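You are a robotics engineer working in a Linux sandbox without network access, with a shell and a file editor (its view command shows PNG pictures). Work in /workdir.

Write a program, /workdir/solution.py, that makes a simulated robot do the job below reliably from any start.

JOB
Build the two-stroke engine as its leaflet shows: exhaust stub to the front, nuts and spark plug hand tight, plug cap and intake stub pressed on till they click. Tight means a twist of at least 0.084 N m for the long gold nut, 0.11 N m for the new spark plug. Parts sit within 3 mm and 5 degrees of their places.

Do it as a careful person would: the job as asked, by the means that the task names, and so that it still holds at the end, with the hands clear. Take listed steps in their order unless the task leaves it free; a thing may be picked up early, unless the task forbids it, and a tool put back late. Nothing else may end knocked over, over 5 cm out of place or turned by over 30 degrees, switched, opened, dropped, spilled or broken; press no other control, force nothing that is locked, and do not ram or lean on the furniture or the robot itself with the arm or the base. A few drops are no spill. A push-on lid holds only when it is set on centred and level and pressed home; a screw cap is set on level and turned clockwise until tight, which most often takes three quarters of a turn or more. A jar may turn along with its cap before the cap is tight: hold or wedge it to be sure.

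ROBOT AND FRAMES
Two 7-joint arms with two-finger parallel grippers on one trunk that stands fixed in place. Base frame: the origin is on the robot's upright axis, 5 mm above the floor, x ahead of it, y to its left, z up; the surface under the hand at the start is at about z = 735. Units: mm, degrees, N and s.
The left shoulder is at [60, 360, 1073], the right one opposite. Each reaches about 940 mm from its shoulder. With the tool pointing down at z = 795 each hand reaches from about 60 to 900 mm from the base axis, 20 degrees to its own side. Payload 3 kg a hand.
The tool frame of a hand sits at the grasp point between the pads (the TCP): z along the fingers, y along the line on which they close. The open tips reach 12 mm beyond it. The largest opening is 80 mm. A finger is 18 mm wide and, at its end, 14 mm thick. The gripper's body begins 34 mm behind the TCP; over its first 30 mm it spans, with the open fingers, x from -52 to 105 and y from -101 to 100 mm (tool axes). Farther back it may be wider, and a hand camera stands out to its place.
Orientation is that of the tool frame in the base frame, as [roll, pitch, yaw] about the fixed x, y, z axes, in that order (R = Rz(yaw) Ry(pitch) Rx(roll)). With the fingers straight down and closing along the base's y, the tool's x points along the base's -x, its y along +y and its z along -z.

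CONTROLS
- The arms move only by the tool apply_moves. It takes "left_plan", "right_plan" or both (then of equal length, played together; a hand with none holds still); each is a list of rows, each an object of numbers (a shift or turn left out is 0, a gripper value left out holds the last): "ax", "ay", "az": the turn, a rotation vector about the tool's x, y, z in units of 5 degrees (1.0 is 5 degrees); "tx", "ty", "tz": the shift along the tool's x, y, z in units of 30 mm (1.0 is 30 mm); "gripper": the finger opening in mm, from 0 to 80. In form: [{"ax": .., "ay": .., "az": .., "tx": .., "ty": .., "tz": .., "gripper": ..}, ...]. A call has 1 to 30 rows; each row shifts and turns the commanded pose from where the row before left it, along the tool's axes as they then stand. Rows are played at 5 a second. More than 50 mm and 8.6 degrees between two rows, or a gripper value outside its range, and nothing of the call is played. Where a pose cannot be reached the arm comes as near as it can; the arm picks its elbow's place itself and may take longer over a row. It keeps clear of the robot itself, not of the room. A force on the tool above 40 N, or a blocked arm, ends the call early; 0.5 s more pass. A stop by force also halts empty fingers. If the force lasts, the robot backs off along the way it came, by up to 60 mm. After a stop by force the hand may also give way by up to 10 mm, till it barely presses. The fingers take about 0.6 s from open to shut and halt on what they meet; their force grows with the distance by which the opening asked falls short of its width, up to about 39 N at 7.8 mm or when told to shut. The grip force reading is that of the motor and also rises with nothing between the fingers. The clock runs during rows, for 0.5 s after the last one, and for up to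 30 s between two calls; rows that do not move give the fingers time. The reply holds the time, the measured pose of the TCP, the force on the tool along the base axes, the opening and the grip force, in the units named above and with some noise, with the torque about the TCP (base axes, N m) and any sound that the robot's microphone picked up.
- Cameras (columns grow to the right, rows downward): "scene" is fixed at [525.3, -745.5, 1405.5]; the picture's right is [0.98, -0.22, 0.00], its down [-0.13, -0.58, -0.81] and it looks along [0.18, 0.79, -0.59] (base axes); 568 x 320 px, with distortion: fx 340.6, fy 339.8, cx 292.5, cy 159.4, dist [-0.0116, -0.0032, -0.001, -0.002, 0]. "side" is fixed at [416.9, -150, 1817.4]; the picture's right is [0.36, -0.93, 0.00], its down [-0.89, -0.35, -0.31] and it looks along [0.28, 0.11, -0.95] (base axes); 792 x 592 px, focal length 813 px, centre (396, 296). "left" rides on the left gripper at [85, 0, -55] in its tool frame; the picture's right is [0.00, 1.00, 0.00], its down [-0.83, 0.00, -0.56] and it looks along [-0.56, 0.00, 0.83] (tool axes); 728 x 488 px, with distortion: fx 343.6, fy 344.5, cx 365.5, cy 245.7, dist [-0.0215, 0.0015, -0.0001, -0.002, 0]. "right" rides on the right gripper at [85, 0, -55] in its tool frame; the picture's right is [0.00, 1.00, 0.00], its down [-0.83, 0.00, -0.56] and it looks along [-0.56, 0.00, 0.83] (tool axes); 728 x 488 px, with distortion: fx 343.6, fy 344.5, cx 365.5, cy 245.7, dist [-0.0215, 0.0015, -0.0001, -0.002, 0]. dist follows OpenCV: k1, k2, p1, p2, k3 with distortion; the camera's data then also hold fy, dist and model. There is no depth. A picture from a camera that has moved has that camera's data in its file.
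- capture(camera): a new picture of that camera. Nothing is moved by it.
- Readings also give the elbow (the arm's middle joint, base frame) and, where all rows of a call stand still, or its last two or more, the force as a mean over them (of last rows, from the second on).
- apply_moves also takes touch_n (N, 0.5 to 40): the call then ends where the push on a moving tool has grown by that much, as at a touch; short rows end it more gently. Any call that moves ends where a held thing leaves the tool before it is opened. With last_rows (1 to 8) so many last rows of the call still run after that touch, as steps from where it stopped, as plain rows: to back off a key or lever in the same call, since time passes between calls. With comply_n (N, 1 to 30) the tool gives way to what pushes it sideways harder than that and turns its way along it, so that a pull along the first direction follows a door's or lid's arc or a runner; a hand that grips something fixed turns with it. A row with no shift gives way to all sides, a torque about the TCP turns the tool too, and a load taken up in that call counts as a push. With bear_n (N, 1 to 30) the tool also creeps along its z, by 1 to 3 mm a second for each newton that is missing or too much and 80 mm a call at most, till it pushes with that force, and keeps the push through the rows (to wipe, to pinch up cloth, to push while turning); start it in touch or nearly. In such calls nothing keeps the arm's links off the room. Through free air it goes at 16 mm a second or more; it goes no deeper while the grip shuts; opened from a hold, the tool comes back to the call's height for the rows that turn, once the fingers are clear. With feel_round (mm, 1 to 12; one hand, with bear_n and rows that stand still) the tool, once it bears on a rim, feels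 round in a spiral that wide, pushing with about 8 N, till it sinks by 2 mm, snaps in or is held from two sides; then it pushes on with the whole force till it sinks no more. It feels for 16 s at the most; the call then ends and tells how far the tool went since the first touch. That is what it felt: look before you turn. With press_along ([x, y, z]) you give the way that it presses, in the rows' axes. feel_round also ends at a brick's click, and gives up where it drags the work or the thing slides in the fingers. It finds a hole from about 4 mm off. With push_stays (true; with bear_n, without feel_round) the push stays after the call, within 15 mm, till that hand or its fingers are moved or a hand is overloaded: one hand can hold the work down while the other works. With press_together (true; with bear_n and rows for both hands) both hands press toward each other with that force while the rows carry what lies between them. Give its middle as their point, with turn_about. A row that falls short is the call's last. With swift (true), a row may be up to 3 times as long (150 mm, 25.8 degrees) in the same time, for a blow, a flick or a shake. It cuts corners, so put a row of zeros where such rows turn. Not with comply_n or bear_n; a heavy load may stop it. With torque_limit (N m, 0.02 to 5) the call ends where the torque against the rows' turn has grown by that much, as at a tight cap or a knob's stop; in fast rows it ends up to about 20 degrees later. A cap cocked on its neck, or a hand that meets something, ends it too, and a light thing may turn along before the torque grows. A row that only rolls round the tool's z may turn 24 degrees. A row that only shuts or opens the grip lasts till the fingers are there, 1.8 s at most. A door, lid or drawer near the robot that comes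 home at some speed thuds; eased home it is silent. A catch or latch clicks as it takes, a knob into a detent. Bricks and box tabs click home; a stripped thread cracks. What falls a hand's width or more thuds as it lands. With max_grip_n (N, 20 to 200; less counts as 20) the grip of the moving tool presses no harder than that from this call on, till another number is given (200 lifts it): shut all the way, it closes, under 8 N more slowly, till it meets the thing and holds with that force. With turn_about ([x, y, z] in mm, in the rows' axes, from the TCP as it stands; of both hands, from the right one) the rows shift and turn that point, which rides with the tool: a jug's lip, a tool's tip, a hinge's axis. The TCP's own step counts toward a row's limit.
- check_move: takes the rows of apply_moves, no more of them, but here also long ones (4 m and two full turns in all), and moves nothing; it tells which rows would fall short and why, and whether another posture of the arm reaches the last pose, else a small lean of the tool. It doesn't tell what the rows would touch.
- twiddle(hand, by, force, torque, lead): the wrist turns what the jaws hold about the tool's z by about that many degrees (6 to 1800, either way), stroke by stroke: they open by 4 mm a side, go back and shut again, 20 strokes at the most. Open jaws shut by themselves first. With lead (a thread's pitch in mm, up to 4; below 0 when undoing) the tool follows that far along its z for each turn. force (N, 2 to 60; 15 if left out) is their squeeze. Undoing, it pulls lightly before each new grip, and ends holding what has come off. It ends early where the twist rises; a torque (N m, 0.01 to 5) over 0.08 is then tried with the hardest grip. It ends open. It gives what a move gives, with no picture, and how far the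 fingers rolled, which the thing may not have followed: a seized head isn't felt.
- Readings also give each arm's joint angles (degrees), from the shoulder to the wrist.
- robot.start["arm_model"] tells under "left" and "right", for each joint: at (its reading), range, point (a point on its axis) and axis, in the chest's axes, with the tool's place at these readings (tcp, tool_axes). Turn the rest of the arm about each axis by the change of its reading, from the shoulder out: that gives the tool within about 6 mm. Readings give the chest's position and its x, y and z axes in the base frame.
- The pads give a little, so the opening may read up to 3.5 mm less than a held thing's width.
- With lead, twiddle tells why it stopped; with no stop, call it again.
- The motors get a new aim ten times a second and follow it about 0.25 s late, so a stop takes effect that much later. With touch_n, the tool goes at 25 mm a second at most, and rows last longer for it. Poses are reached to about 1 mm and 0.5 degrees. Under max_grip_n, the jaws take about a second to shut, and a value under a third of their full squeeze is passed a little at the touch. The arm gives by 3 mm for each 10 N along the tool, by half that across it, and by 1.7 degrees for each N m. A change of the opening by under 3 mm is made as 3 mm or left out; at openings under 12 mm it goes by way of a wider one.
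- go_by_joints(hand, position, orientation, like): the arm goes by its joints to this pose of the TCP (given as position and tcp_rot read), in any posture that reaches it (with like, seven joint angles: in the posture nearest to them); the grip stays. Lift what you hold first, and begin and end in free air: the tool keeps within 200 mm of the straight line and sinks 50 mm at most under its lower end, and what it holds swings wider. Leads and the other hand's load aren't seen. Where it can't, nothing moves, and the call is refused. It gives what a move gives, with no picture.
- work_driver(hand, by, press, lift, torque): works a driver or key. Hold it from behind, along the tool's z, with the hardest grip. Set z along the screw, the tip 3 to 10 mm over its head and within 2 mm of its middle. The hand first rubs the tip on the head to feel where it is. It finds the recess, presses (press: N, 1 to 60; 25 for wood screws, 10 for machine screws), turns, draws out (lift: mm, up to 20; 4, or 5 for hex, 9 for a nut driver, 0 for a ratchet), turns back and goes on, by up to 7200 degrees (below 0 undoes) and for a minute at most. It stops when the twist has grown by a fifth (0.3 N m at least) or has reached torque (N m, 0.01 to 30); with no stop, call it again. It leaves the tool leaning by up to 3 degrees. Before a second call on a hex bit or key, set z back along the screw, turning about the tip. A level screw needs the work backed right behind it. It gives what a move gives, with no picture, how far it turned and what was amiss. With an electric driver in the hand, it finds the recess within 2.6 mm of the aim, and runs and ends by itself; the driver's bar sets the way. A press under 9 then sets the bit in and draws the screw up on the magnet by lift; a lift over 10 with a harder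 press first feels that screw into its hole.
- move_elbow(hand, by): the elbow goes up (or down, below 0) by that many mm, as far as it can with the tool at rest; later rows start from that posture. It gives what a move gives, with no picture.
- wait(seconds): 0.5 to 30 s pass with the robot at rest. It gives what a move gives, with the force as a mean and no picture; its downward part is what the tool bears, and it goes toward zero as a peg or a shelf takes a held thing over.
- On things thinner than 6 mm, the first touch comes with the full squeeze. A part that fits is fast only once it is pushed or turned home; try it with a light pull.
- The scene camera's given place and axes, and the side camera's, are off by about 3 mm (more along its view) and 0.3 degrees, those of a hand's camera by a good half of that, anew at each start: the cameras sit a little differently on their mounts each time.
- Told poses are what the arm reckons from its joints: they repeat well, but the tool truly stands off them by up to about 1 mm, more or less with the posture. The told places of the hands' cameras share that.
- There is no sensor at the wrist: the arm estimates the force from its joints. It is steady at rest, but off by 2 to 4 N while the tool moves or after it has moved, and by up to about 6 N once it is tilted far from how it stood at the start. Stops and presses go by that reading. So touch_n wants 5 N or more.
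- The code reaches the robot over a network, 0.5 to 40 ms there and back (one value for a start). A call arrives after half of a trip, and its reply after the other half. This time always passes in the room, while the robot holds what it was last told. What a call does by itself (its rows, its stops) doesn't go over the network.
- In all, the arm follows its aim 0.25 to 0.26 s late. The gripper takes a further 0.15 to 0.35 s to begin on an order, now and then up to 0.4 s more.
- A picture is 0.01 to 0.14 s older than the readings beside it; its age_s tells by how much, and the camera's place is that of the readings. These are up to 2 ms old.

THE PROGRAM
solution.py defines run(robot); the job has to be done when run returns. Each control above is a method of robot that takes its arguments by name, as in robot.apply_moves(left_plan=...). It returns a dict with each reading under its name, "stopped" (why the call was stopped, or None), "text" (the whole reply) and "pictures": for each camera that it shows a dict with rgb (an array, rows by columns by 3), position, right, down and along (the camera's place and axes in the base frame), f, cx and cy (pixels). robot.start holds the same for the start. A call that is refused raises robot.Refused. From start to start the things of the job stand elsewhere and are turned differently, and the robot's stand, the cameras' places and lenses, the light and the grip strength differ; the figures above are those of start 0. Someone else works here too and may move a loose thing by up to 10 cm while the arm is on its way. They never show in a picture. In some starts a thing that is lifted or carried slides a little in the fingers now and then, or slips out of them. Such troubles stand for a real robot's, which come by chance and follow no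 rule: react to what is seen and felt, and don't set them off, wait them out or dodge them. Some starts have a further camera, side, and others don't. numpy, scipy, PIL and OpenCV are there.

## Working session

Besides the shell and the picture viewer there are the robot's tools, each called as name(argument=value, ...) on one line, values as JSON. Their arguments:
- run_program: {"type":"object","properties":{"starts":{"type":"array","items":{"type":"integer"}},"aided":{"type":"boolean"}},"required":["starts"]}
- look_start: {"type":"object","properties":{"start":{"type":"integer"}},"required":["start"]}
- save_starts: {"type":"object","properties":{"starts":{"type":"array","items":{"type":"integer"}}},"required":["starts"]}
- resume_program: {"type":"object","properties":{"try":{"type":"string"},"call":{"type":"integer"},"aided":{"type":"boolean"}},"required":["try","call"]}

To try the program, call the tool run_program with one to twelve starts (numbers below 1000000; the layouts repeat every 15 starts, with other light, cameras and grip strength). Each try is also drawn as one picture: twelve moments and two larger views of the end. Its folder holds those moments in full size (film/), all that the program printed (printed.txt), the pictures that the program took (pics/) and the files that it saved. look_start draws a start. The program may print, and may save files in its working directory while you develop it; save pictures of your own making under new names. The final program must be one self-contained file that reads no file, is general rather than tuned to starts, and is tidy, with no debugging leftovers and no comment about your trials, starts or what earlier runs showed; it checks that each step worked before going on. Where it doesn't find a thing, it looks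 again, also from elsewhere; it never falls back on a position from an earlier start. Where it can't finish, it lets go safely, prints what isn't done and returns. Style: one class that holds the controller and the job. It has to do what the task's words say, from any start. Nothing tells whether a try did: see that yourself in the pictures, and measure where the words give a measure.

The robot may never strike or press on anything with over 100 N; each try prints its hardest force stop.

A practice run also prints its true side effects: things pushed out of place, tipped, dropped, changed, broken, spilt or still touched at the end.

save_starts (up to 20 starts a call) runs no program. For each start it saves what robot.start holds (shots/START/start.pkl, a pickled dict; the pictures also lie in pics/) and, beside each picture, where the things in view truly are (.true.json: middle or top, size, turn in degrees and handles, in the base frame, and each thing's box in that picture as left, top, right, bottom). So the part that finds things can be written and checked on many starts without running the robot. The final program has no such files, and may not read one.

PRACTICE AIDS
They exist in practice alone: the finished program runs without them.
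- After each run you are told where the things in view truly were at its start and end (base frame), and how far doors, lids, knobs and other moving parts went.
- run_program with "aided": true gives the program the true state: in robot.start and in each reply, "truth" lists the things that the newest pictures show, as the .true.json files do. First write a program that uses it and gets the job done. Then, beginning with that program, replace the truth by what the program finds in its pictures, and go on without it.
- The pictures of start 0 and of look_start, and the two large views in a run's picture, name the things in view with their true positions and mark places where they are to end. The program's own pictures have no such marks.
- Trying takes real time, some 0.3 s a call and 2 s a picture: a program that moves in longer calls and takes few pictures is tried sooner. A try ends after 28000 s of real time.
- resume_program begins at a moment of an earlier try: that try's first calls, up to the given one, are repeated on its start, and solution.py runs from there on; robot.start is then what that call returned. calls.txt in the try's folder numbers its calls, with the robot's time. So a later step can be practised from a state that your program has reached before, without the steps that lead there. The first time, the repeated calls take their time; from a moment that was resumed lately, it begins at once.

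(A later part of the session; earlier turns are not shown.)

```bash
cd /workdir && cat src/50_arms.py src/55_survey.py
```

```text
# -------------------------------------------------------------- controller

# How far a wrist is sent from its shoulder, its last joint from mid range, and the tool from pointing down.
USUAL, UTMOST = Record(reach=714, turn=150, tilt=63), Record(reach=717, turn=158, tilt=70)
DETOUR = 7              # the cost of setting a part down on the way, against those of awkward poses


def arm_at(model, joints):
    """At joint angles: the tool's frame, two points on the forearm's axis, and how they all move for each degree."""
    frame, points, axes = np.eye(4), [], []
    for point, axis, angle in zip(np.array(model["point"]), np.array(model["axis"]), joints - model["at"]):
        points.append(carry(frame, point))
        axes.append(frame[:3, :3] @ axis)
        frame = frame @ twist(point, axis * angle) @ twist(-point)
    frame = frame @ twist(model["tcp"], rotvec(np.transpose(model["tool_axes"])))
    forearm = np.array([points[5], points[5] + 100 * axes[4] * np.sign(axes[4] @ (points[3] - points[5]))])
    tip, wrist, back = (np.radians(np.cross(axes, place - points)).T for place in (frame[:3, 3], *forearm))
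    return frame, forearm, np.vstack([tip, np.transpose(axes), np.vstack([wrist, back]) * (np.arange(7) < 5)])


def joints_for(model, joints, target, forearm=None):
    """The joint angles that an arm comes to as its tool goes to a target, and if given its forearm near to a place."""
    weights = np.repeat([1.0, 0.0 if forearm is None else 0.03], 6)
    for _ in range(70):
        frame, now, rates = arm_at(model, joints)
        miss = np.r_[target[:3, 3] - frame[:3, 3], rotvec(target @ inverse(frame)),
                     np.zeros(6) if forearm is None else np.ravel(forearm - now)]
        step = np.linalg.pinv(rates * weights[:, None]) @ (miss * weights)
        joints = joints + step / max(1.0, np.abs(step).max() / 3)
    return joints


def cost_of(way):
    return way.cost


def easy(way):
    return way and way.cost - DETOUR * way.detour < 15


class Setback(Exception):
    """A step went wrong and may be tried again."""


class EngineBuilder:
    """Finds the kit, and fits its parts one by one in the leaflet's order."""

    def __init__(self, robot):
        self.robot = robot
        self.reading = robot.start
        self.aim = {hand: self.tool(hand) for hand in HANDS}
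        self.things = {}
        self.fitted, self.missing, self.colours = [], {}, {}
        self.shunned, self.sounds = [], set()
        self.hand, self.held, self.width = "right", None, 0.0
        self.bench = 740.0
        self.mounts, self.camera_in_tool, self.models, self.shoulder = {}, {}, {}, {}

    # ---- arms

    def call(self, control, **arguments):
        reply = getattr(self.robot, control)(**arguments)
        if "left_position" in reply:
            self.reading = reply
        for heard in re.findall(r"heard: (.*)", reply["text"]):
            self.sounds.update(re.findall(r"[a-z]+", heard))
        return reply

    def tool(self, hand):
        frame = twist(self.reading[hand + "_position"])
        frame[:3, :3] = Rotation.from_euler("xyz", self.reading[hand + "_tcp_rot"], degrees=True).as_matrix()
        return frame

    def gap(self, hand):
        return self.reading[hand + "_finger_gap"]

    def force(self, hand):
        return np.array(self.reading[hand + "_force"])

    def move(self, hand, *targets, speed=235.0, gap=None, rest=0, **options):
        """Take the tool through the targets at a speed in mm/s. Tells whether it ran to the end."""
        rows, here = [], self.aim[hand]
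        for target in targets:
            way, start = inverse(here) @ target, here
            count = int(np.ceil(max(norm(way[:3, 3]) * 5 / speed, norm(rotvec(way)) / 8.3, 1e-6)))
            for i in range(1, count + 1):
                there = between(start, target, i / count)
                step, here = inverse(here) @ there, there
                rows.append(dict(zip(("tx", "ty", "tz", "ax", "ay", "az"),
                                     map(float, np.r_[step[:3, 3] / 30, rotvec(step) / 5]))))
        rows += [{} for _ in range(rest)]
        if gap is not None:
            rows[0]["gripper"] = float(gap)
        self.aim[hand] = here
        for first in range(0, len(rows), 30):
            reply = self.call("apply_moves", **{hand + "_plan": rows[first:first + 30]}, **options)
            if reply["stopped"] or "out of reach" in reply["text"] or "bear_n" in options:
                self.aim[hand] = self.tool(hand)
                return False
        return True

    def settle(self, hand, target, **options):
        """Move to a target in free air, and make up for a drift of the commanded pose."""
        for _ in range(3):
            if not self.move(hand, target, rest=1, **options):
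                return False
            miss = inverse(target) @ self.tool(hand)
            if norm(miss[:3, 3]) < 1.0 and norm(rotvec(miss)) < 0.4:
                break
            self.aim[hand] = self.tool(hand)
        return True

    def set_gap(self, hand, gap, **options):
        self.move(hand, rest=1, gap=gap, **options)
        self.move(hand, rest=1)

    def posture(self, hand, frames, swivel=0.0):
        """The arm at tool poses, with its elbow up or swivelled aside by so many degrees."""
        axis, across, side = frames[..., :3, 2], frames[..., :3, 0], SIDE[hand]
        flange = frames[..., :3, 3] - 207 * axis - self.shoulder[hand]
        outward, angle = unit(flange * [1, 1, 0]), np.radians(swivel)[..., None]
        for inertia in (0, 0.6, 0.6, 0.6):
            wrist = flange - 88 * outward
            span, line = np.maximum(norm(wrist, axis=-1, keepdims=True), 100.0), unit(wrist)
            corner = np.arccos(np.minimum(1.0, (span ** 2 + 392.8 ** 2 - 326.6 ** 2) / (785.6 * span))) + 0.212
            aside = unit(np.cross(UP, line))
            aside = aside * np.cos(angle) + np.cross(line, aside) * np.sin(angle)
            along = line * np.cos(corner) + np.cross(aside, line) * np.sin(corner)
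            outward = unit(unit(np.cross(axis, np.cross(along, axis))) + inertia * outward)
        wrist, hinge = flange - 88 * outward, np.cross(outward, axis)

        def frame_of(*columns):
            frame = np.array(frames)
            frame[..., :3, :] = np.stack(columns, -1)
            return shifted(frame, self.shoulder[hand])

        turn = np.degrees(np.arctan2(dot(np.cross(outward, across), axis), -dot(outward, across)))
        return Record(wrist=frame_of(outward, -side * hinge, axis, flange),
                      forearm=frame_of(along, np.cross(along, hinge), -side * hinge, wrist),
                      span=norm(wrist, axis=-1), turn=wrap(turn + 45 * side), sideways=dot(axis, aside),
                      bend=angle_between(along, axis), roll=angle_between(hinge, aside), tilt=angle_between(axis, -UP))

    def effort(self, hand, arm, limits):
        """How awkward postures are for an arm, and by how much they pass its limits."""
        cost = ((np.maximum(0.0, arm.span - 640) / 45) ** 2 + ((arm.turn - 35 * SIDE[hand]) / 110) ** 2
                + 2 * arm.sideways ** 2 + (np.maximum(0.0, 22 - arm.bend) / 7) ** 2)
        excess = (250 - arm.span, arm.span - limits.reach, np.abs(arm.turn) - limits.turn, arm.tilt - limits.tilt,
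                  8 - arm.bend, arm.roll - 115)
        return cost, np.maximum(0.0, excess).sum(0)

    def strain(self, hand, frames):
        """How awkward tool poses are for an arm; infinite where they are out of its usual reach."""
        cost, excess = self.effort(hand, self.posture(hand, frames), USUAL)
        return np.where(excess > 0, np.inf, cost)

    def within_reach(self, hand, frames):
        """The poses, drawn toward the shoulder as far as the arm needs."""
        for _ in range(4):
            wrist = self.posture(hand, frames).forearm[..., :3, 3] - self.shoulder[hand]
            excess = np.maximum(0.0, norm(wrist, axis=-1, keepdims=True) - UTMOST.reach)
            frames = shifted(frames, -unit(wrist * [1, 1, 0]) * excess)
        return frames

    def set_posture(self, hand, target, swivel, tolerance):
        """With the tool at rest, give the arm the posture from which its forearm comes to a target as planned."""
        model, reading = self.models[hand], self.reading
        joints = np.array(reading[hand + "_joint angles"], float)
        here = arm_at(model, joints)[0]
        to_model = here @ inverse(self.tool(hand))
        joints = joints_for(model, joints, to_model @ target)
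        planned = carry(to_model @ self.posture(hand, target, swivel).forearm, [(0, 0, 0), (-100, 0, 0)])
        if norm(arm_at(model, joints)[1] - planned, axis=1).max() < tolerance:
            return
        joints = joints_for(model, joints_for(model, joints, to_model @ target, planned), here)
        if np.abs(joints - np.clip(joints, *np.sort(model["range"]).T)).max() < 5:
            with suppress(self.robot.Refused):
                self.call("go_by_joints", hand=hand, position=reading[hand + "_position"],
                          orientation=reading[hand + "_tcp_rot"], like=joints.tolist())
            self.aim[hand] = self.tool(hand)

    def terrain(self, but=None, more=()):
        standing = [thing for name, thing in self.things.items() if name != but and not thing.held]
        return terrain_of([*standing, *more], self.bench)

    def overlaps(self, terrain, hand, frames, gaps, margins, swivel=0.0):
        """How far tool poses have to rise till the fingers, the palm and the arm clear all things by their margins."""
        fingers, palm, arm = map(terrain, np.add(margins, (0, PALM_DEPTH, ARM_DEPTH)).tolist())
        posture = self.posture(hand, frames, swivel)
        jaws = np.vstack([fingers_at(max(round(gap), 14)).skin for gap in gaps])
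        links = (frames, FLANGES[hand]), (posture.wrist, WRIST), (posture.forearm, FOREARM)
        return np.array([depth_in(fingers, frames, jaws) + 0.7,
                         depth_in(palm, frames, PALM) + PALM_DEPTH + 2.5,
                         np.max([depth_in(arm, *link) for link in links], 0) + ARM_DEPTH + min(margins[2], NEAR)])

    def lift_needed(self, terrain, hand, frames, gaps, margins=LEAST, swivel=0.0):
        return self.overlaps(terrain, hand, frames, gaps, margins, swivel).max(0)

    def route(self, terrain, hand, start, target, gap, load):
        """Poses that lead up, over all things and down to a target, turning the way that the wrist allows."""
        headings = [np.degrees(np.arctan2(-end[0, 1], end[1, 1])) for end in (start, target)]
        wanted = self.posture(hand, target).turn - SIDE[hand] * (self.reading[hand + "_joint angles"][6] + 45)
        turn = wanted + wrap(headings[1] - headings[0] - wanted)
        way, last = target[:3, 3] - start[:3, 3], pose(yaw=-turn) @ target
        legs = 1 + int(max(np.hypot(turn, norm(rotvec(inverse(start) @ last))) / 8, norm(way) / 42))
        shares = np.linspace(0, 1, 3 * legs + 1)
        frames = np.array([pose(yaw=turn * share) @ between(start, last, share) for share in shares])
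        frames[:, :3, 3] = start[:3, 3] + np.outer(shares, way)
        frames = self.within_reach(hand, frames)
        lifts = self.lift_needed(terrain, hand, frames, (gap, gap / 3), AMPLE) + 14
        if load:
            lifts = np.maximum(lifts, depth_in(terrain(WIDE), frames @ load.frame, load.model.skin) + 12)
        heights = np.maximum(frames[:, 2, 3] + np.maximum(lifts, 0), self.bench + 95)
        heights = np.minimum(np.maximum.accumulate(heights), np.maximum.accumulate(heights[::-1])[::-1])
        lifts = maximum_filter1d(heights - frames[:, 2, 3], 7)[::3]
        return self.within_reach(hand, raised(frames[::3], lifts))

    def travel(self, hand, target, gap=None, load=None, descent=0.0, swivel=0.0):
        """Go to a pose, keeping the arm and its load well clear, ready for a descent. Tells whether it got there."""
        start = self.aim[hand] = self.tool(hand)
        terrain, bottom = self.terrain(), raised(target, -descent)
        route = self.route(terrain, hand, start, target, max(gap or 0.0, self.gap(hand)), load)
        if route[0][2, 3] > start[2, 3] + 5 and not self.move(hand, route[0], speed=150):
            return False
        self.set_posture(hand, self.tool(hand), 0.0, 30)
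        if not self.move(hand, *route, gap=gap):
            return False
        close = self.overlaps(terrain, hand, bottom, [0], AMPLE, swivel)[2] > -15
        self.set_posture(hand, bottom, swivel, 3 if close else 40)
        self.aim[hand] = self.tool(hand)
        return self.move(hand, route[-1], target, speed=100, rest=1)

    def park(self, hand):
        spot = pose(400, 520 * SIDE[hand], self.bench + 440, 15 * SIDE[hand]) @ DOWN
        if norm(self.tool(hand)[:3, 3] - spot[:3, 3]) > 30:
            self.travel(hand, spot)

    def make_way_for(self, hand):
        self.park("left" if hand == "right" else "right")

    # ---- cameras

    def read_start(self):
        start = self.robot.start
        for hand in HANDS:
            self.mounts[hand] = guess(None, np.eye(4), [2, 2, 3, 0.25, 0.25, 0.25])
            told = make_view(start["pictures"][hand], self.mounts[hand]).told
            self.camera_in_tool[hand] = inverse(self.tool(hand)) @ told
            self.models[hand] = start["arm_model"][hand]
            self.shoulder[hand] = np.dot(self.models[hand]["point"][1], start["chest axes"]) + start["chest position"]

    def look(self, hand, picture=None):
        view = make_view(picture or self.call("capture", camera=hand)["pictures"][hand], self.mounts[hand])
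        view.tool = view.told @ inverse(self.camera_in_tool[hand])
        view.blockers = [("fingers", fingers_at(round(self.gap(hand) * 2) / 2), view.tool)]
        view.blockers += [(name, thing.model, frame_in(view, thing)) for name, thing in self.things.items()]
        return view

    def sight(self, hand, point, heading, pitch, distance):
        """The tool pose that has a point in the middle of the hand's picture."""
        camera = self.camera_in_tool[hand]
        return pose(*point, heading) @ DOWN @ twist(turn=(0, pitch, 0)) @ twist(-carry(camera, UP * distance))

    def look_from(self, hand, frame):
        frame = self.within_reach(hand, frame)
        lift = self.lift_needed(self.terrain(), hand, frame, [80], AMPLE) + 18
        self.make_way_for(hand)
        self.travel(hand, self.within_reach(hand, raised(frame, max(0.0, lift))), gap=80)
        return self.look(hand)

    def look_at(self, point, distance, count, but=None):
        """Pictures of a point from several sides, by the hand that gets them most easily."""
        terrain, choices = self.terrain(but), []
        for hand in HANDS:
            frames = np.array([self.sight(hand, point, heading, pitch, distance * farther) for farther in (1, 1.5)
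                               for heading in range(0, 360, 20) for pitch in (20, 5, -10, -25)])
            frames = frames[np.isfinite(self.strain(hand, frames)) & (frames[:, 2, 3] > self.bench + 90)]
            rays = (frames @ self.camera_in_tool[hand])[:, :3, 3] - point
            lines = point + np.linspace(0.12, 1, 60)[:, None, None] * rays
            cost = (self.strain(hand, frames) / 2 + 4 * norm(rays, axis=1) / distance - 4 * unit(rays)[:, 2]
                    + norm(frames[:, :3, 0] - self.tool(hand)[:3, 0], axis=1) / 2
                    + 6 * (height_at(terrain(NEAR), lines) > lines[..., 2]).any(0)
                    + np.clip(self.lift_needed(terrain, hand, frames, [80], AMPLE) + 18, 0, 60) / 6)
            total, chosen = norm(self.tool(hand)[:3, 3] - point) / 250, []
            for _ in range(count * (len(frames) > 0)):
                best = cost.argmin()
                total += cost[best]
                chosen.append(frames[best])
                cost = cost + 10 * np.maximum(0, 0.6 - norm(unit(rays) - unit(rays[best]), axis=1))
            choices += [(total, hand, chosen)] * bool(chosen)
        _, hand, chosen = min(choices, key=lambda choice: choice[0], default=(0, None, []))
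        return [self.look_from(hand, frame) for frame in chosen]

    def tour(self, hand):
        """Pictures of one hand's half of the bench, and of the crankcase from several sides."""
        side, case = SIDE[hand], self.things["crankcase"].frame[:3, 3]
        stops = [((-130, 300 * side - 60, 0), 0, 18, 340), ((-130, 60 * side - 60, 0), 20, 18, 340),
                 ((0, 0, 110), -10, -20, 250), ((0, 0, 110), 85, -15, 250),
                 ((130, 80 * side - 60, 0), 130, 34, 380), ((130, 330 * side - 60, 0), 140, 34, 340),
                 ((0, 300 * side - 60, 0), 80, 10, 320)]
        return [self.look_from(hand, self.sight(hand, case + offset, -side * heading, pitch, distance))
                for offset, heading, pitch, distance in stops]

    # ---- finding things

    def register(self, name, thing, views=()):
        thing.names, self.things[name] = (name,), thing
        self.missing.pop(name, None)
        for view in views:
            view.blockers = [entry for entry in view.blockers if entry[0] != name] + [(name, thing.model, thing.frame)]

    def find_crankcase(self, views):
        found, frames = [], [pose(0, 0, self.bench, yaw) for yaw in range(-135, -44, 3)]
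        for view in views:
            for _, frame in sightings(CRANKCASE, frames, [view], (700, 0), (300, 550), 3.5, 3):
                found.append(guess(CRANKCASE, frame, [10, 10, 10, 0.003, 0.003, 5]))
                fit(found[-1:], [view], (8, 4, 2))
        return max((case for case in found if case.score > 0.68 and case.seen > 200),
                   key=lambda case: (case.score - 0.45) * case.seen, default=None)

    def find_fixture(self, model, lean, views, place, reaches):
        """The best fit of a board or the like near a place in the crankcase's frame, turned much like it."""
        case = self.things["crankcase"].frame
        frames = [pose(0, 0, self.bench, yaw_of(case) + yaw) @ lean for yaw in range(-39, 40, 3)]
        found = [resting(model, frame, [20, 20, 1, 0.003, 0.003, 5])
                 for _, frame in sightings(model, frames, views, carry(case, place)[:2], (220, 220), 2.5, 5)]
        for thing in found:
            fit([thing], views, reaches)
        return max((thing for thing in found if thing.score > 0.5), key=lambda thing: thing.score, default=None)

    def match(self, name, frame, views, reaches=(5, 3, 2), sink=0.1):
        """The named part, fitted to the views from a frame on. A fallen part may also turn out to lean."""
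        part, upright = kind_of(name), abs(frame[2, 2]) > 0.99
        spin = 0.01 if part.period == ROUND and upright else 4
        thing = resting(part.model, frame, [4, 4, sink if upright else 0.02, 0.02, 0.02, spin], (name,))
        views = best_views(views, thing, 4)
        fit([thing], views, reaches)
        if upright or not 0.25 < thing.score < 0.7:
            return thing
        leaning = resting(part.model, thing.frame, [4, 4, 2, 6, 6, 4], (name,))
        fit([leaning], views, reaches)
        return leaning if leaning.score > thing.score + 0.15 else thing

    def candidates(self, name, views, centre, half):
        """Fits of the named part where it may rest on the bench or on a known thing, the likelier ways first."""
        part, heights = kind_of(name), self.terrain()(0)
        tops = self.terrain(but="leaflet")(0)[::5, ::5]
        known_edges = KDTree(np.vstack([carry(thing.frame, thing.model.points) for thing in self.things.values()]))
        cell = float(np.clip(part.model.radius / 18, 1.0, 2.5))

        def plausible(frame):
            nearby = shifted(frame, [(x, y, 0) for x in (-2, 2) for y in (-2, 2)])
            on_known_edges = np.mean(known_edges.query(carry(frame, part.model.points))[0] < 3)
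            return np.abs(depth_in(heights, nearby, part.model.skin)).min() < 1.5 and on_known_edges < 0.6

        for rests, level in product(part.rests, np.unique(tops)):
            places = 5 * np.argwhere(tops == level) + MAP_CORNER
            places = places[(np.abs(places - centre) <= half).all(1)]
            if len(places) < 40:
                continue
            low, high = places.min(0), places.max(0)
            seen = sightings(part.model, raised(rests, level), views, (low + high) / 2, (high - low) / 2, cell, 40)
            for frame in [frame for score, frame in seen if score > 0.17 and plausible(frame)][:6]:
                thing = self.match(name, frame, views)
                if part.period >= 180 and thing.score > 0.45:
                    thing = max((self.match(name, thing.frame @ turn, views) for turn in turns(90)),
                                key=lambda turned: turned.score)
                yield thing

    def spot(self, name, candidates, views=(), sure=0.7):
        """Accept the first sure fit of a part, or else take a closer look at the best. Tells whether it is found."""
        doubtful = []
        for thing in candidates:
            if thing.score > sure and thing.seen > len(thing.model.points):
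                self.register(name, thing, views)
                return True
            doubtful += [thing] * int(thing.score > LIKELY)
        for thing in sorted(doubtful, key=lambda thing: -thing.score * thing.seen / (thing.seen + 40))[:4]:
            closer = self.look_at(carry(thing.frame, thing.model.middle), 190, 2)
            thing = self.match(name, thing.frame, closer, (8, 4, 2))
            if thing.score > FOUND:
                self.register(name, thing, views)
                return True
        return False

    def search(self, name):
        """Find a part that is not where it was: round that place first, then on the whole bench."""
        place, case = self.missing[name], self.things["crankcase"].frame[:2, 3]
        if place is not None:
            views = self.look_at(np.append(place[:2], self.bench), 330, 3)
            if self.spot(name, self.candidates(name, views, place[:2], (170, 170))):
                return
        views = self.tour("left") + self.tour("right")
        if not self.spot(name, self.candidates(name, views, case - (0, 50), (380, 560))):
            raise Setback("it could not be found")

    def survey(self):
        """Find the crankcase, true up the hand cameras on it, and find all the rest round it."""
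        views = [self.look(hand, self.robot.start["pictures"][hand]) for hand in HANDS]
        case = self.find_crankcase(views)
        for hand, out in product(HANDS, (150, 400)):
            high = pose(480, out * SIDE[hand], self.bench + 390) @ DOWN
            case = case or self.find_crankcase([self.look_from(hand, high)])
        if case is None:
            raise Setback("the crankcase could not be found")
        self.register("crankcase", case, views)
        self.bench = case.frame[2, 3]
        self.register("leaflet", guess(BEHIND_CRANKCASE, case.frame, np.ones(6)))
        views += self.tour("left") + self.tour("right")
        mounts = [self.mounts[hand] for hand in HANDS]
        fit([case], views, (12, 7, 4), mounts)
        self.bench = case.frame[2, 3]
        for view in views:
            view.blockers = view.blockers[:1] + [("crankcase", CRANKCASE, case.frame)]
        for name, (model, lean, place, reaches) in FIXTURES.items():
            if fixture := self.find_fixture(model, lean, views, place, reaches):
                self.register(name, fixture, views)
        fit([self.things[name] for name in ("crankcase", "board", "rack") if name in self.things],
            views, (3, 2, 2), mounts + [view.sway for view in views])
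        self.bench = case.frame[2, 3]
        self.missing = dict.fromkeys(SEATS)
        for name, (holder, place) in HOLDERS.items():
            if holder in self.things:
                self.spot(name, [self.match(name, self.things[holder].frame @ pose(*place), views)], views, FOUND)
        for name in sorted(self.missing, key=lambda name: -kind_of(name).model.radius):
            self.spot(name, self.candidates(name, views, case.frame[:2, 3] - (0, 50), (350, 520)), views)
```

```bash
cd /workdir && cat src/60_plan.py src/70_handle.py
```

```text
    # ---- planning

    def crowding(self, terrain, hand, tools, gaps):
        """How far tool poses have to rise to be clear, and a cost for how close they then still are."""
        lifts = np.maximum(0.0, self.lift_needed(terrain, hand, tools, gaps))
        near = self.overlaps(terrain, hand, raised(tools, lifts), gaps[-1:], ROOMY)
        return lifts, np.clip(near[:2].max(0), 0, 8) / 5 + 5 * (near[2] > -4)

    def best_taking(self, terrain, hand, part, frame, grip):
        """The easiest way to get a grip on a part at a frame: its cost, the part's like frame, and the tool in it."""
        likes = frame @ part.likes
        cost = self.strain(hand, raised(likes @ grip.taking, [[0], [50]])).max(0)
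        likes, cost = likes[np.isfinite(cost)], cost[np.isfinite(cost)]
        if not len(likes):
            return Record(cost=np.inf)
        tools = likes @ grip.taking
        lifts, crowded = self.crowding(terrain, hand, tools, [grip.width, grip.opening])
        bite = bite_of(carry(inverse(grip.frame), grip.zone) - lifts[:, None, None] * tools[:, None, 2, :3])
        cost = np.where(bite < 0.4, np.inf, cost + crowded + 5 * np.maximum(0, 1 - bite) + self.dislike(tools))
        best = cost.argmin()
        return Record(cost=cost[best], hand=hand, grip=grip, like=likes[best], cramped=crowded[best] >= 5,
                      low=bool(part.face and lifts[best] > 0), swivel=0.0, detour=0,
                      tool=inverse(likes[best]) @ raised(tools[best], lifts[best]))

    def dislike(self, tools):
        """A cost for tool poses that are much like those that have failed."""
        return sum(6 * (norm((tools - failed) * [25, 25, 25, 1], axis=(1, 2)) < 15) for failed in self.shunned)

    def best_setting(self, terrain, hand, goal, hold, width):
        """The easiest of a goal's frames for a part with the tool at `hold` in it, and how far it has to fall."""
        cost = self.strain(hand, raised(goal.frames @ hold, [[0], [goal.depth + 20]])).max(0)
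        frames, cost = goal.frames[np.isfinite(cost)], cost[np.isfinite(cost)]
        if not len(frames):
            return Record(cost=np.inf)
        drops, crowded = self.crowding(terrain, hand, raised(frames @ hold, goal.least_drop), [width, width + 8])
        drops += goal.least_drop
        cost = np.where(drops > goal.drop, np.inf, cost + crowded + 2 * drops / (goal.drop + 4))
        best = cost.argmin()
        return Record(cost=cost[best], frame=frames[best], drop=drops[best])

    def plan(self, name, frame, goal=None, terrain=None, grips=None):
        """The hand and grip that bring a part from a frame to a goal most easily, or None."""
        part, best = kind_of(name), Record(cost=np.inf)
        terrain = terrain or self.terrain(but=name)
        for grip, hand in product(sorted(grips or part.grips, key=cost_of), HANDS):
            if grip.cost >= best.cost:
                break
            way = self.best_taking(terrain, hand, part, frame, grip)
            way.cost += grip.cost
            if goal and way.cost < best.cost:
                way.cost += self.best_setting(terrain, hand, goal, grip.frame, grip.width).cost
            best = min(best, way, key=cost_of)
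        return best if np.isfinite(best.cost) else None

    def rate_variations(self, terrain, hand, frame, grip, trials):
        """Costs of variations (pitch, roll, yaw, offset, swivel) of a grip, mostly by the room that they leave."""
        tools, aside, swivels = np.tile(np.eye(4), (len(trials), 1, 1)), trials[:, 4], trials[:, 6]
        tools[:, :3, :3] = Rotation.from_euler("ZXY", trials[:, 2::-1] * [-1, 1, 1], degrees=True).as_matrix()
        tools = frame @ grip.spot @ DOWN @ tools @ shifted(inverse(PAD_SPOT), -trials[:, 3:6])
        arm, arriving = self.posture(hand, tools, swivels), self.posture(hand, tools)
        cost, excess = self.effort(hand, arm, UTMOST)
        excess += np.maximum(0, np.abs(arm.turn + wrap(arriving.turn - arm.turn)) - UTMOST.turn)
        bite = bite_of((carry(frame, grip.zone) - tools[:, None, :3, 3]) @ tools[:, :3, :3])
        cost = cost / 2 + norm(trials[:, [1, 3, 4, 6]] / [10, 5, 9, 35], axis=1) ** 2 + 10 * np.maximum(0, 1 - bite) ** 2
        excess += np.maximum(0, np.abs(aside * tools[:, 2, 1]) - 2.5) + 5 * (bite < 0.3)
        rough = np.maximum(0, depth_in(terrain(0), tools, np.vstack([PALM[::30], fingers_at(30).skin[::20]])))
        left, rated = np.argsort(cost / 4 + excess + rough / 3)[:1200], np.full(len(trials), np.inf)
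        openings = np.minimum(80, grip.opening + 8 * np.ceil(np.abs(aside[left]) / 4))
        for opening in np.unique(openings):
            some = left[openings == opening]
            for margin, value in ROOM_VALUES.items():
                lifts = self.lift_needed(terrain, hand, tools[some], [grip.width, opening],
                                         (TIGHT, margin, margin), swivels[some])
                if margin == 0:
                    faults = excess[some] + np.maximum(0, lifts) / 3
                    rated[some] = sum(ROOM_VALUES.values()) + np.where(faults > 0, faults + cost[some] / 4, cost[some])
                some = some[(lifts <= 0) & (excess[some] == 0)]
                rated[some] -= value
        return rated + self.dislike(tools)

    def cramped_ways(self, name, frame, terrain):
        """Ways to a part that the usual grips hardly get at, bred from very many hand poses."""
        part, ways = kind_of(name), []
        chance = np.random.default_rng(len(self.shunned))
        likes = frame @ part.half_turns
        likes = likes[likes[:, 2, 2] > likes[:, 2, 2].max() - 1]
        for hand, like, grip in product(HANDS, likes, [grip for grip in part.grips if not grip.cost]):
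            limits = np.array([180 if len(part.rests) > 1 else 45, 25 if part.model.radius < 35 else 8, grip.play,
                               6, 33 if part.model.radius < 15 and grip.play > 45 else 2, 5, 65])
            best = chance.uniform(-limits, limits, (60000, 7))
            best = best[np.argsort(self.rate_variations(terrain, hand, like, grip, best))]
            for parents, scatter in zip((60, 60, 40, 30, 20, 12, 8, 5, 3), np.geomspace(1.5, 0.2, 9)):
                steps = chance.normal(0, scatter, (720 // parents, parents, 7)) * [5, 4, 6, 2, 6, 2, 8]
                trials = np.clip(best[:parents] + np.vstack([0 * steps[:1], steps]), -limits, limits)
                rated = self.rate_variations(terrain, hand, like, grip, trials.reshape(-1, 7)).reshape(-1, parents)
                best = trials[rated.argmin(0), np.arange(parents)][np.argsort(rated.min(0))]
                if rated.min() > sum(ROOM_VALUES.values()) + 15 * scatter:
                    break
            pitch, roll, yaw, *offset, swivel = best[0]
            opening = min(80, grip.opening + 2 * abs(offset[1]))
            like, spot = (like @ pose(yaw=yaw), grip.spot) if grip.play > 45 else (like, grip.spot @ pose(yaw=yaw))
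            grip = grip_at(grip.width, grip.zone, spot, opening, 0.0, pitch, roll, offset)
            ways.append(Record(cost=rated.min() + 5, hand=hand, grip=grip, like=like, cramped=True, low=False,
                               swivel=swivel, detour=0, tool=grip.taking))
        return [way for way in ways if way.cost < sum(ROOM_VALUES.values())]

    def next_way(self, name, seat, terrain):
        """The easiest way for a part to its seat, or else to a place on the bench that helps; or None."""
        frame, best, cramped = self.things[name].frame, Record(cost=np.inf), None
        unavoidable = seat and min(grip.cost + self.best_setting(terrain, hand, seat, grip.frame, grip.width).cost
                                   for grip in kind_of(name).grips if grip.cost < 4 for hand in HANDS)
        for detour, goal in enumerate([seat] + self.way_stations(name)):
            if not goal or best.cost < DETOUR * detour + 3:
                continue
            ways = [way for way in [self.plan(name, frame, goal, terrain)] if way]
            if detour and min([best.cost - DETOUR * detour] + [way.cost for way in ways]) > 8:
                cramped = self.cramped_ways(name, frame, terrain) if cramped is None else cramped
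                ways += [Record(**vars(way)) for way in cramped
                         if np.isfinite(self.best_setting(terrain, way.hand, goal, way.grip.frame, way.grip.width).cost)]
            for way in ways:
                way.cost, way.detour = way.cost + (DETOUR * detour or -min(unavoidable, 20)), detour
            best = min([best] + ways, key=cost_of)
        return best if np.isfinite(best.cost) else None

    def in_the_way(self, name):
        """The loose parts that keep the hands from a part."""
        loose = [other for other in SEATS if other in self.things and other not in self.fitted and other != name]
        fixed = [thing for other, thing in self.things.items() if other not in loose and other != name]
        way = self.next_way(name, None, terrain_of(fixed, self.bench))
        return [other for other in loose if way and self.lift_needed(
            terrain_of([self.things[other]], 0), way.hand, way.like @ way.tool, [way.grip.opening]) > 0]

    def seat_of(self, name):
        """The goal for a part on the engine. A gasket is let go before the palm gets between the studs."""
        part = kind_of(name)
        seat, depth = self.things[part.base].frame @ pose(*SEATS[name], part.seat), part.mouth - part.seat
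        return Record(frames=seat @ part.seat_turns, depth=depth, drop=part.drop, base=part.base,
                      least_drop=max(0.0, depth - 36) if part.face else 0.0)

    def way_stations(self, name):
        """Goals on the bench, the most helpful first: upright, lying with the top toward the robot, and anyhow."""
        part = kind_of(name)
        fallen = np.array([turn @ rests[0] @ half for rests in part.rests[1:] for turn in turns(45)
                           for half in part.half_turns]).reshape(-1, 4, 4)
        choices = turns(30), fallen[fallen[:, 0, 2] < -0.6], fallen[fallen[:, 2, 2] > -0.9], fallen
        return [self.free_spots(name, frames) for frames in choices if len(frames)]

    def free_spots(self, name, rests):
        """A goal on the bench in front of the crankcase, well away from other things."""
        room = cv2.distanceTransform(np.uint8(self.terrain(but=name)(0) < self.bench + 1), cv2.DIST_L2, 3)
        spots = carry(self.things["crankcase"].frame, list(product(range(-160, 281, 20), (-135, -160, -185), [0])))
        space = np.minimum(height_at(room, spots), kind_of(name).model.radius + 70)
        spots = spots[space > space.max() - 8]
        frames = shifted(rests, spots[::1 + len(spots) // 6, None]).reshape(-1, 4, 4)
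        return Record(frames=frames, depth=0.0, drop=4.0, base=None, least_drop=0.0)

    # ---- taking and setting down

    def lose(self, name, place, reason):
        self.things.pop(name, None)
        self.missing[name], self.held = place, None
        raise Setback(reason)

    def drift(self, name, view):
        """The small move from where a fixed thing is known to be to where it is by a hand's picture."""
        known = self.things[name]
        seen = guess(known.model, known.frame, [1, 1, 0.5, 0.005, 0.005, 0.3], known.names)
        fit([seen], [view], (4, 2))
        return seen.frame @ inverse(known.frame)

    def follow(self, name, views, reaches):
        """Refit a resting part to close views. It counts as missing if the last view should show it but does not."""
        known = self.things[name]
        if name in self.fitted:
            return self.drift("crankcase", views[-1]) @ known.frame
        last = self.match(name, known.frame, views[-1:], reaches, sink=0.7)
        if last.seen > len(known.model.points) / 4:
            if last.score < PRESENT:
                self.lose(name, known.frame[:3, 3], "it was no longer at its place")
            self.register(name, self.match(name, known.frame, views, reaches, sink=0.7))
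        return self.things[name].frame

    def approach(self, name, way):
        """Bring the open fingers round a part, watching it on the way down. Gives the last picture."""
        hand, views, target, opening = way.hand, [], way.like @ way.tool, way.grip.opening
        self.things[name].frame = way.like
        self.make_way_for(hand)
        height = max(70, self.lift_needed(self.terrain(), hand, target, [opening], ROOMY, way.swivel) + 8)
        if not self.travel(hand, raised(target, height), gap=opening, descent=height, swivel=way.swivel):
            raise Setback("the hand was stopped on its way")
        terrain = self.terrain(but=name)
        for height, reaches in ((height, (10, 6, 3, 2)), (25, (10, 6, 3, 2)), (2 * way.low, (4, 2)))[not way.cramped:]:
            views.append(self.look(hand))
            target = self.follow(name, views, reaches) @ way.tool
            if self.lift_needed(terrain, hand, target, [opening - 2], (0, -2, 0), way.swivel) > 3:
                raise Setback("it was not quite where it had been seen")
            target = raised(target, height)
            self.settle(hand, target, speed=25 if easy(way) else 8, touch_n=7)
            if norm(self.tool(hand)[:3, 3] - target[:3, 3]) > 3:
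                self.shunned.append(way.like @ way.tool)
                raise Setback("the hand could not get at it")
        if way.low and not self.move(hand, raised(self.aim[hand], -4), speed=5, touch_n=5):
            self.move(hand, raised(self.aim[hand], 0.3), rest=1)
        views.append(self.look(hand))
        self.follow(name, views, (4, 2))
        return views[-1]

    def grasp(self, name, way):
        """Close the fingers on a part, and note how it lies between them."""
        hand, grip, part = way.hand, way.grip, kind_of(name)
        view = self.approach(name, way)
        thing = self.things[name]
        if part.face:
            self.colours[name] = colour_of(view, thing.frame, part.face, name)
        self.set_gap(hand, 0, max_grip_n=part.squeeze)
        if not grip.width - 4 < self.gap(hand) < grip.width + 3:
            self.shunned.append(view.tool)
            self.set_gap(hand, min(80, max(grip.opening, self.gap(hand) + 4)))
            self.lose(name, thing.frame[:3, 3], "the fingers did not close on it")
        off = inverse(view.tool @ PAD_SPOT) @ thing.frame @ grip.taking @ PAD_SPOT
        frame = PAD_SPOT @ twist(off[:3, 3] * [1, 0, 1], rotvec(off) * [0, 1, 0]) @ inverse(grip.frame @ PAD_SPOT)
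        self.register(name, guess(part.model, frame, np.ones(6), held=True))
        self.hand, self.held, self.width = hand, name, grip.width

    def take(self, name, way):
        self.grasp(name, way)
        self.rise(32, speed=50)
        self.check_hold()

    def rise(self, least, speed=80):
        """Lift the working hand straight up, out of all tight places."""
        aim, gap = self.aim[self.hand], self.gap(self.hand)
        lift = self.lift_needed(self.terrain(), self.hand, aim, [gap], ROOMY) + 10
        self.move(self.hand, raised(aim, max(lift, least)), speed=speed, rest=1)

    def load(self):
        """The held part, if it is still held."""
        if self.gap(self.hand) < 0.6 * self.width:
            self.lose(self.held, self.tool(self.hand)[:3, 3], "it slipped out of the fingers")
        return self.things[self.held]

    def check_hold(self):
        """See whether the held part has sunk or swung between the pads. Gives the picture."""
        known, view = self.load(), self.look(self.hand)
        plumb = twist((0, 0, PAD + 2), (0, np.degrees(np.arctan2(-view.tool[2, 0], -view.tool[2, 2])), 0))

        def trial(sink, swing, spin, slack, reaches):
            frame = plumb @ twist((0, 0, sink), (0, swing, 0)) @ inverse(plumb) @ known.frame @ pose(yaw=spin)
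            thing = guess(known.model, frame, slack, known.names, held=True, axes=inverse(frame) @ plumb)
            fit([thing], [view], reaches)
            return thing

        spins = (0, 30) if kind_of(self.held).period == 60 else (0,)
        best = firm = trial(0, 0, 0, [0.02, 1, 0.02, 0.05, 0.05, 0.2], (5, 3, 2))
        if firm.score < max(0.7, known.score - 0.12):
            best = max((trial(*change, [0.1, 1, 2, 1, 5, 1], (7, 4, 3, 2))
                        for change in product((0, 3, 6, -3), (0, -7, 7, -14, 14), spins)),
                       key=lambda thing: thing.score * thing.seen)
        self.register(self.held, best if best.score * best.seen > (firm.score + 0.12) * firm.seen else firm)
        return view

    def centre(self, frame):
        """Bring the held part to a frame in small steps, till it is well centred."""
        target = frame @ inverse(self.load().frame)
        self.settle(self.hand, raised(target, 2), speed=40)
        for attempt in range(7):
            miss = target[:3, 3] - self.tool(self.hand)[:3, 3]
            if attempt and norm(miss[:2]) < 0.3 + 0.05 * attempt:
                break
            self.move(self.hand, shifted(self.aim[self.hand], miss * [0.7, 0.7, 1]), speed=15)

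    def line_up(self, goal):
        """Hold the part just over its goal, going by pictures that show both. Gives the chosen setting, or None."""
        for _ in range(4):
            held = self.load()
            setting = self.best_setting(self.terrain(), self.hand, goal, inverse(held.frame), self.width)
            if not np.isfinite(setting.cost):
                break
            arrived = self.travel(self.hand, raised(setting.frame, goal.depth + 16) @ inverse(held.frame), load=held,
                                  descent=goal.depth + 16 - setting.drop)
            view = self.check_hold()
            if not arrived or norm(rotvec(inverse(held.frame) @ self.load().frame)) > 3:
                continue
            if goal.base:
                setting.frame = self.drift(goal.base, view) @ setting.frame
            for _ in range(3):
                before = carry(self.load().frame, held.model.skin)
                self.centre(raised(setting.frame, goal.depth + 4))
                self.check_hold()
                if norm(carry(self.load().frame, held.model.skin) - before, axis=1).max() < 0.8:
                    break
            return setting
        return None

    def height_over(self, frame):
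        return (self.tool(self.hand) @ self.load().frame)[2, 3] - frame[2, 3]

    def bear(self, force, *targets, **options):
        """Push straight down with a force, while the tool goes through the targets."""
        down = -self.tool(self.hand)[2, :3]
        self.move(self.hand, *targets, rest=5, bear_n=force, press_along=down.tolist(), **options)

    def lower(self, frame, heights, enough):
        """Lower the held part by stages, feeling for the way in where it catches. Tells whether it got low enough."""
        for speed, height in zip((10, 20), heights):
            while (start := self.height_over(frame)) > height + 1:
                if self.move(self.hand, raised(self.aim[self.hand], height - start), speed=speed, touch_n=6):
                    break
                if (caught := self.height_over(frame)) > enough:
                    self.bear(9, feel_round=3)
                if self.height_over(frame) > caught - 1.5:
                    return self.height_over(frame) < enough
        return self.height_over(frame) < enough

    def press_home(self):
        """Push the held part on. Tells whether it clicked."""
        self.sounds = set()
        self.bear(30)
        if not self.sounds & CLICKS:
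            self.move(self.hand, raised(self.aim[self.hand], -35), speed=12)
        return bool(self.sounds & CLICKS)

    def put(self, goal):
        """Set the held part down at a goal and leave it. Tells whether that worked; if not, it is still held."""
        part = kind_of(self.held)
        enough = max(2.0, min(goal.depth - 2.2, goal.drop + 6 if part.slides_down else 6))
        for _ in range(3):
            if not (setting := self.line_up(goal)):
                break
            last = setting.drop if part.slides_down and setting.drop > 2 else -3.0
            if self.lower(setting.frame, (max(goal.depth - 7, last), last), max(enough, last + 1.5)):
                if not (goal.base and part.pressed) or self.press_home():
                    self.leave(setting.frame)
                    return True
            self.aim[self.hand] = self.tool(self.hand)
            self.rise(goal.depth + 16 - self.height_over(setting.frame), speed=40)
            self.check_hold()
        return False

    def leave(self, frame):
        """Let go of the held part, which is to come to rest at a frame, and rise from it."""
        self.set_gap(self.hand, self.width + 8)
        self.register(self.held, guess(kind_of(self.held).model, frame, np.ones(6)))
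        self.held = None
        self.rise(35)

    def set_aside(self):
        """Put the held part down on a free spot, however it is held."""
        held, tool = self.load(), self.tool(self.hand)
        spot = self.free_spots(self.held, np.eye(4)).frames[0][:3, 3]
        skin = carry(tool @ held.frame, held.model.skin)
        self.travel(self.hand, shifted(tool, spot - (*skin.mean(0)[:2], skin[:, 2].min() - 40)), load=held)
        self.move(self.hand, raised(self.aim[self.hand], -60), speed=20, touch_n=6)
        self.leave(self.tool(self.hand) @ held.frame)
```

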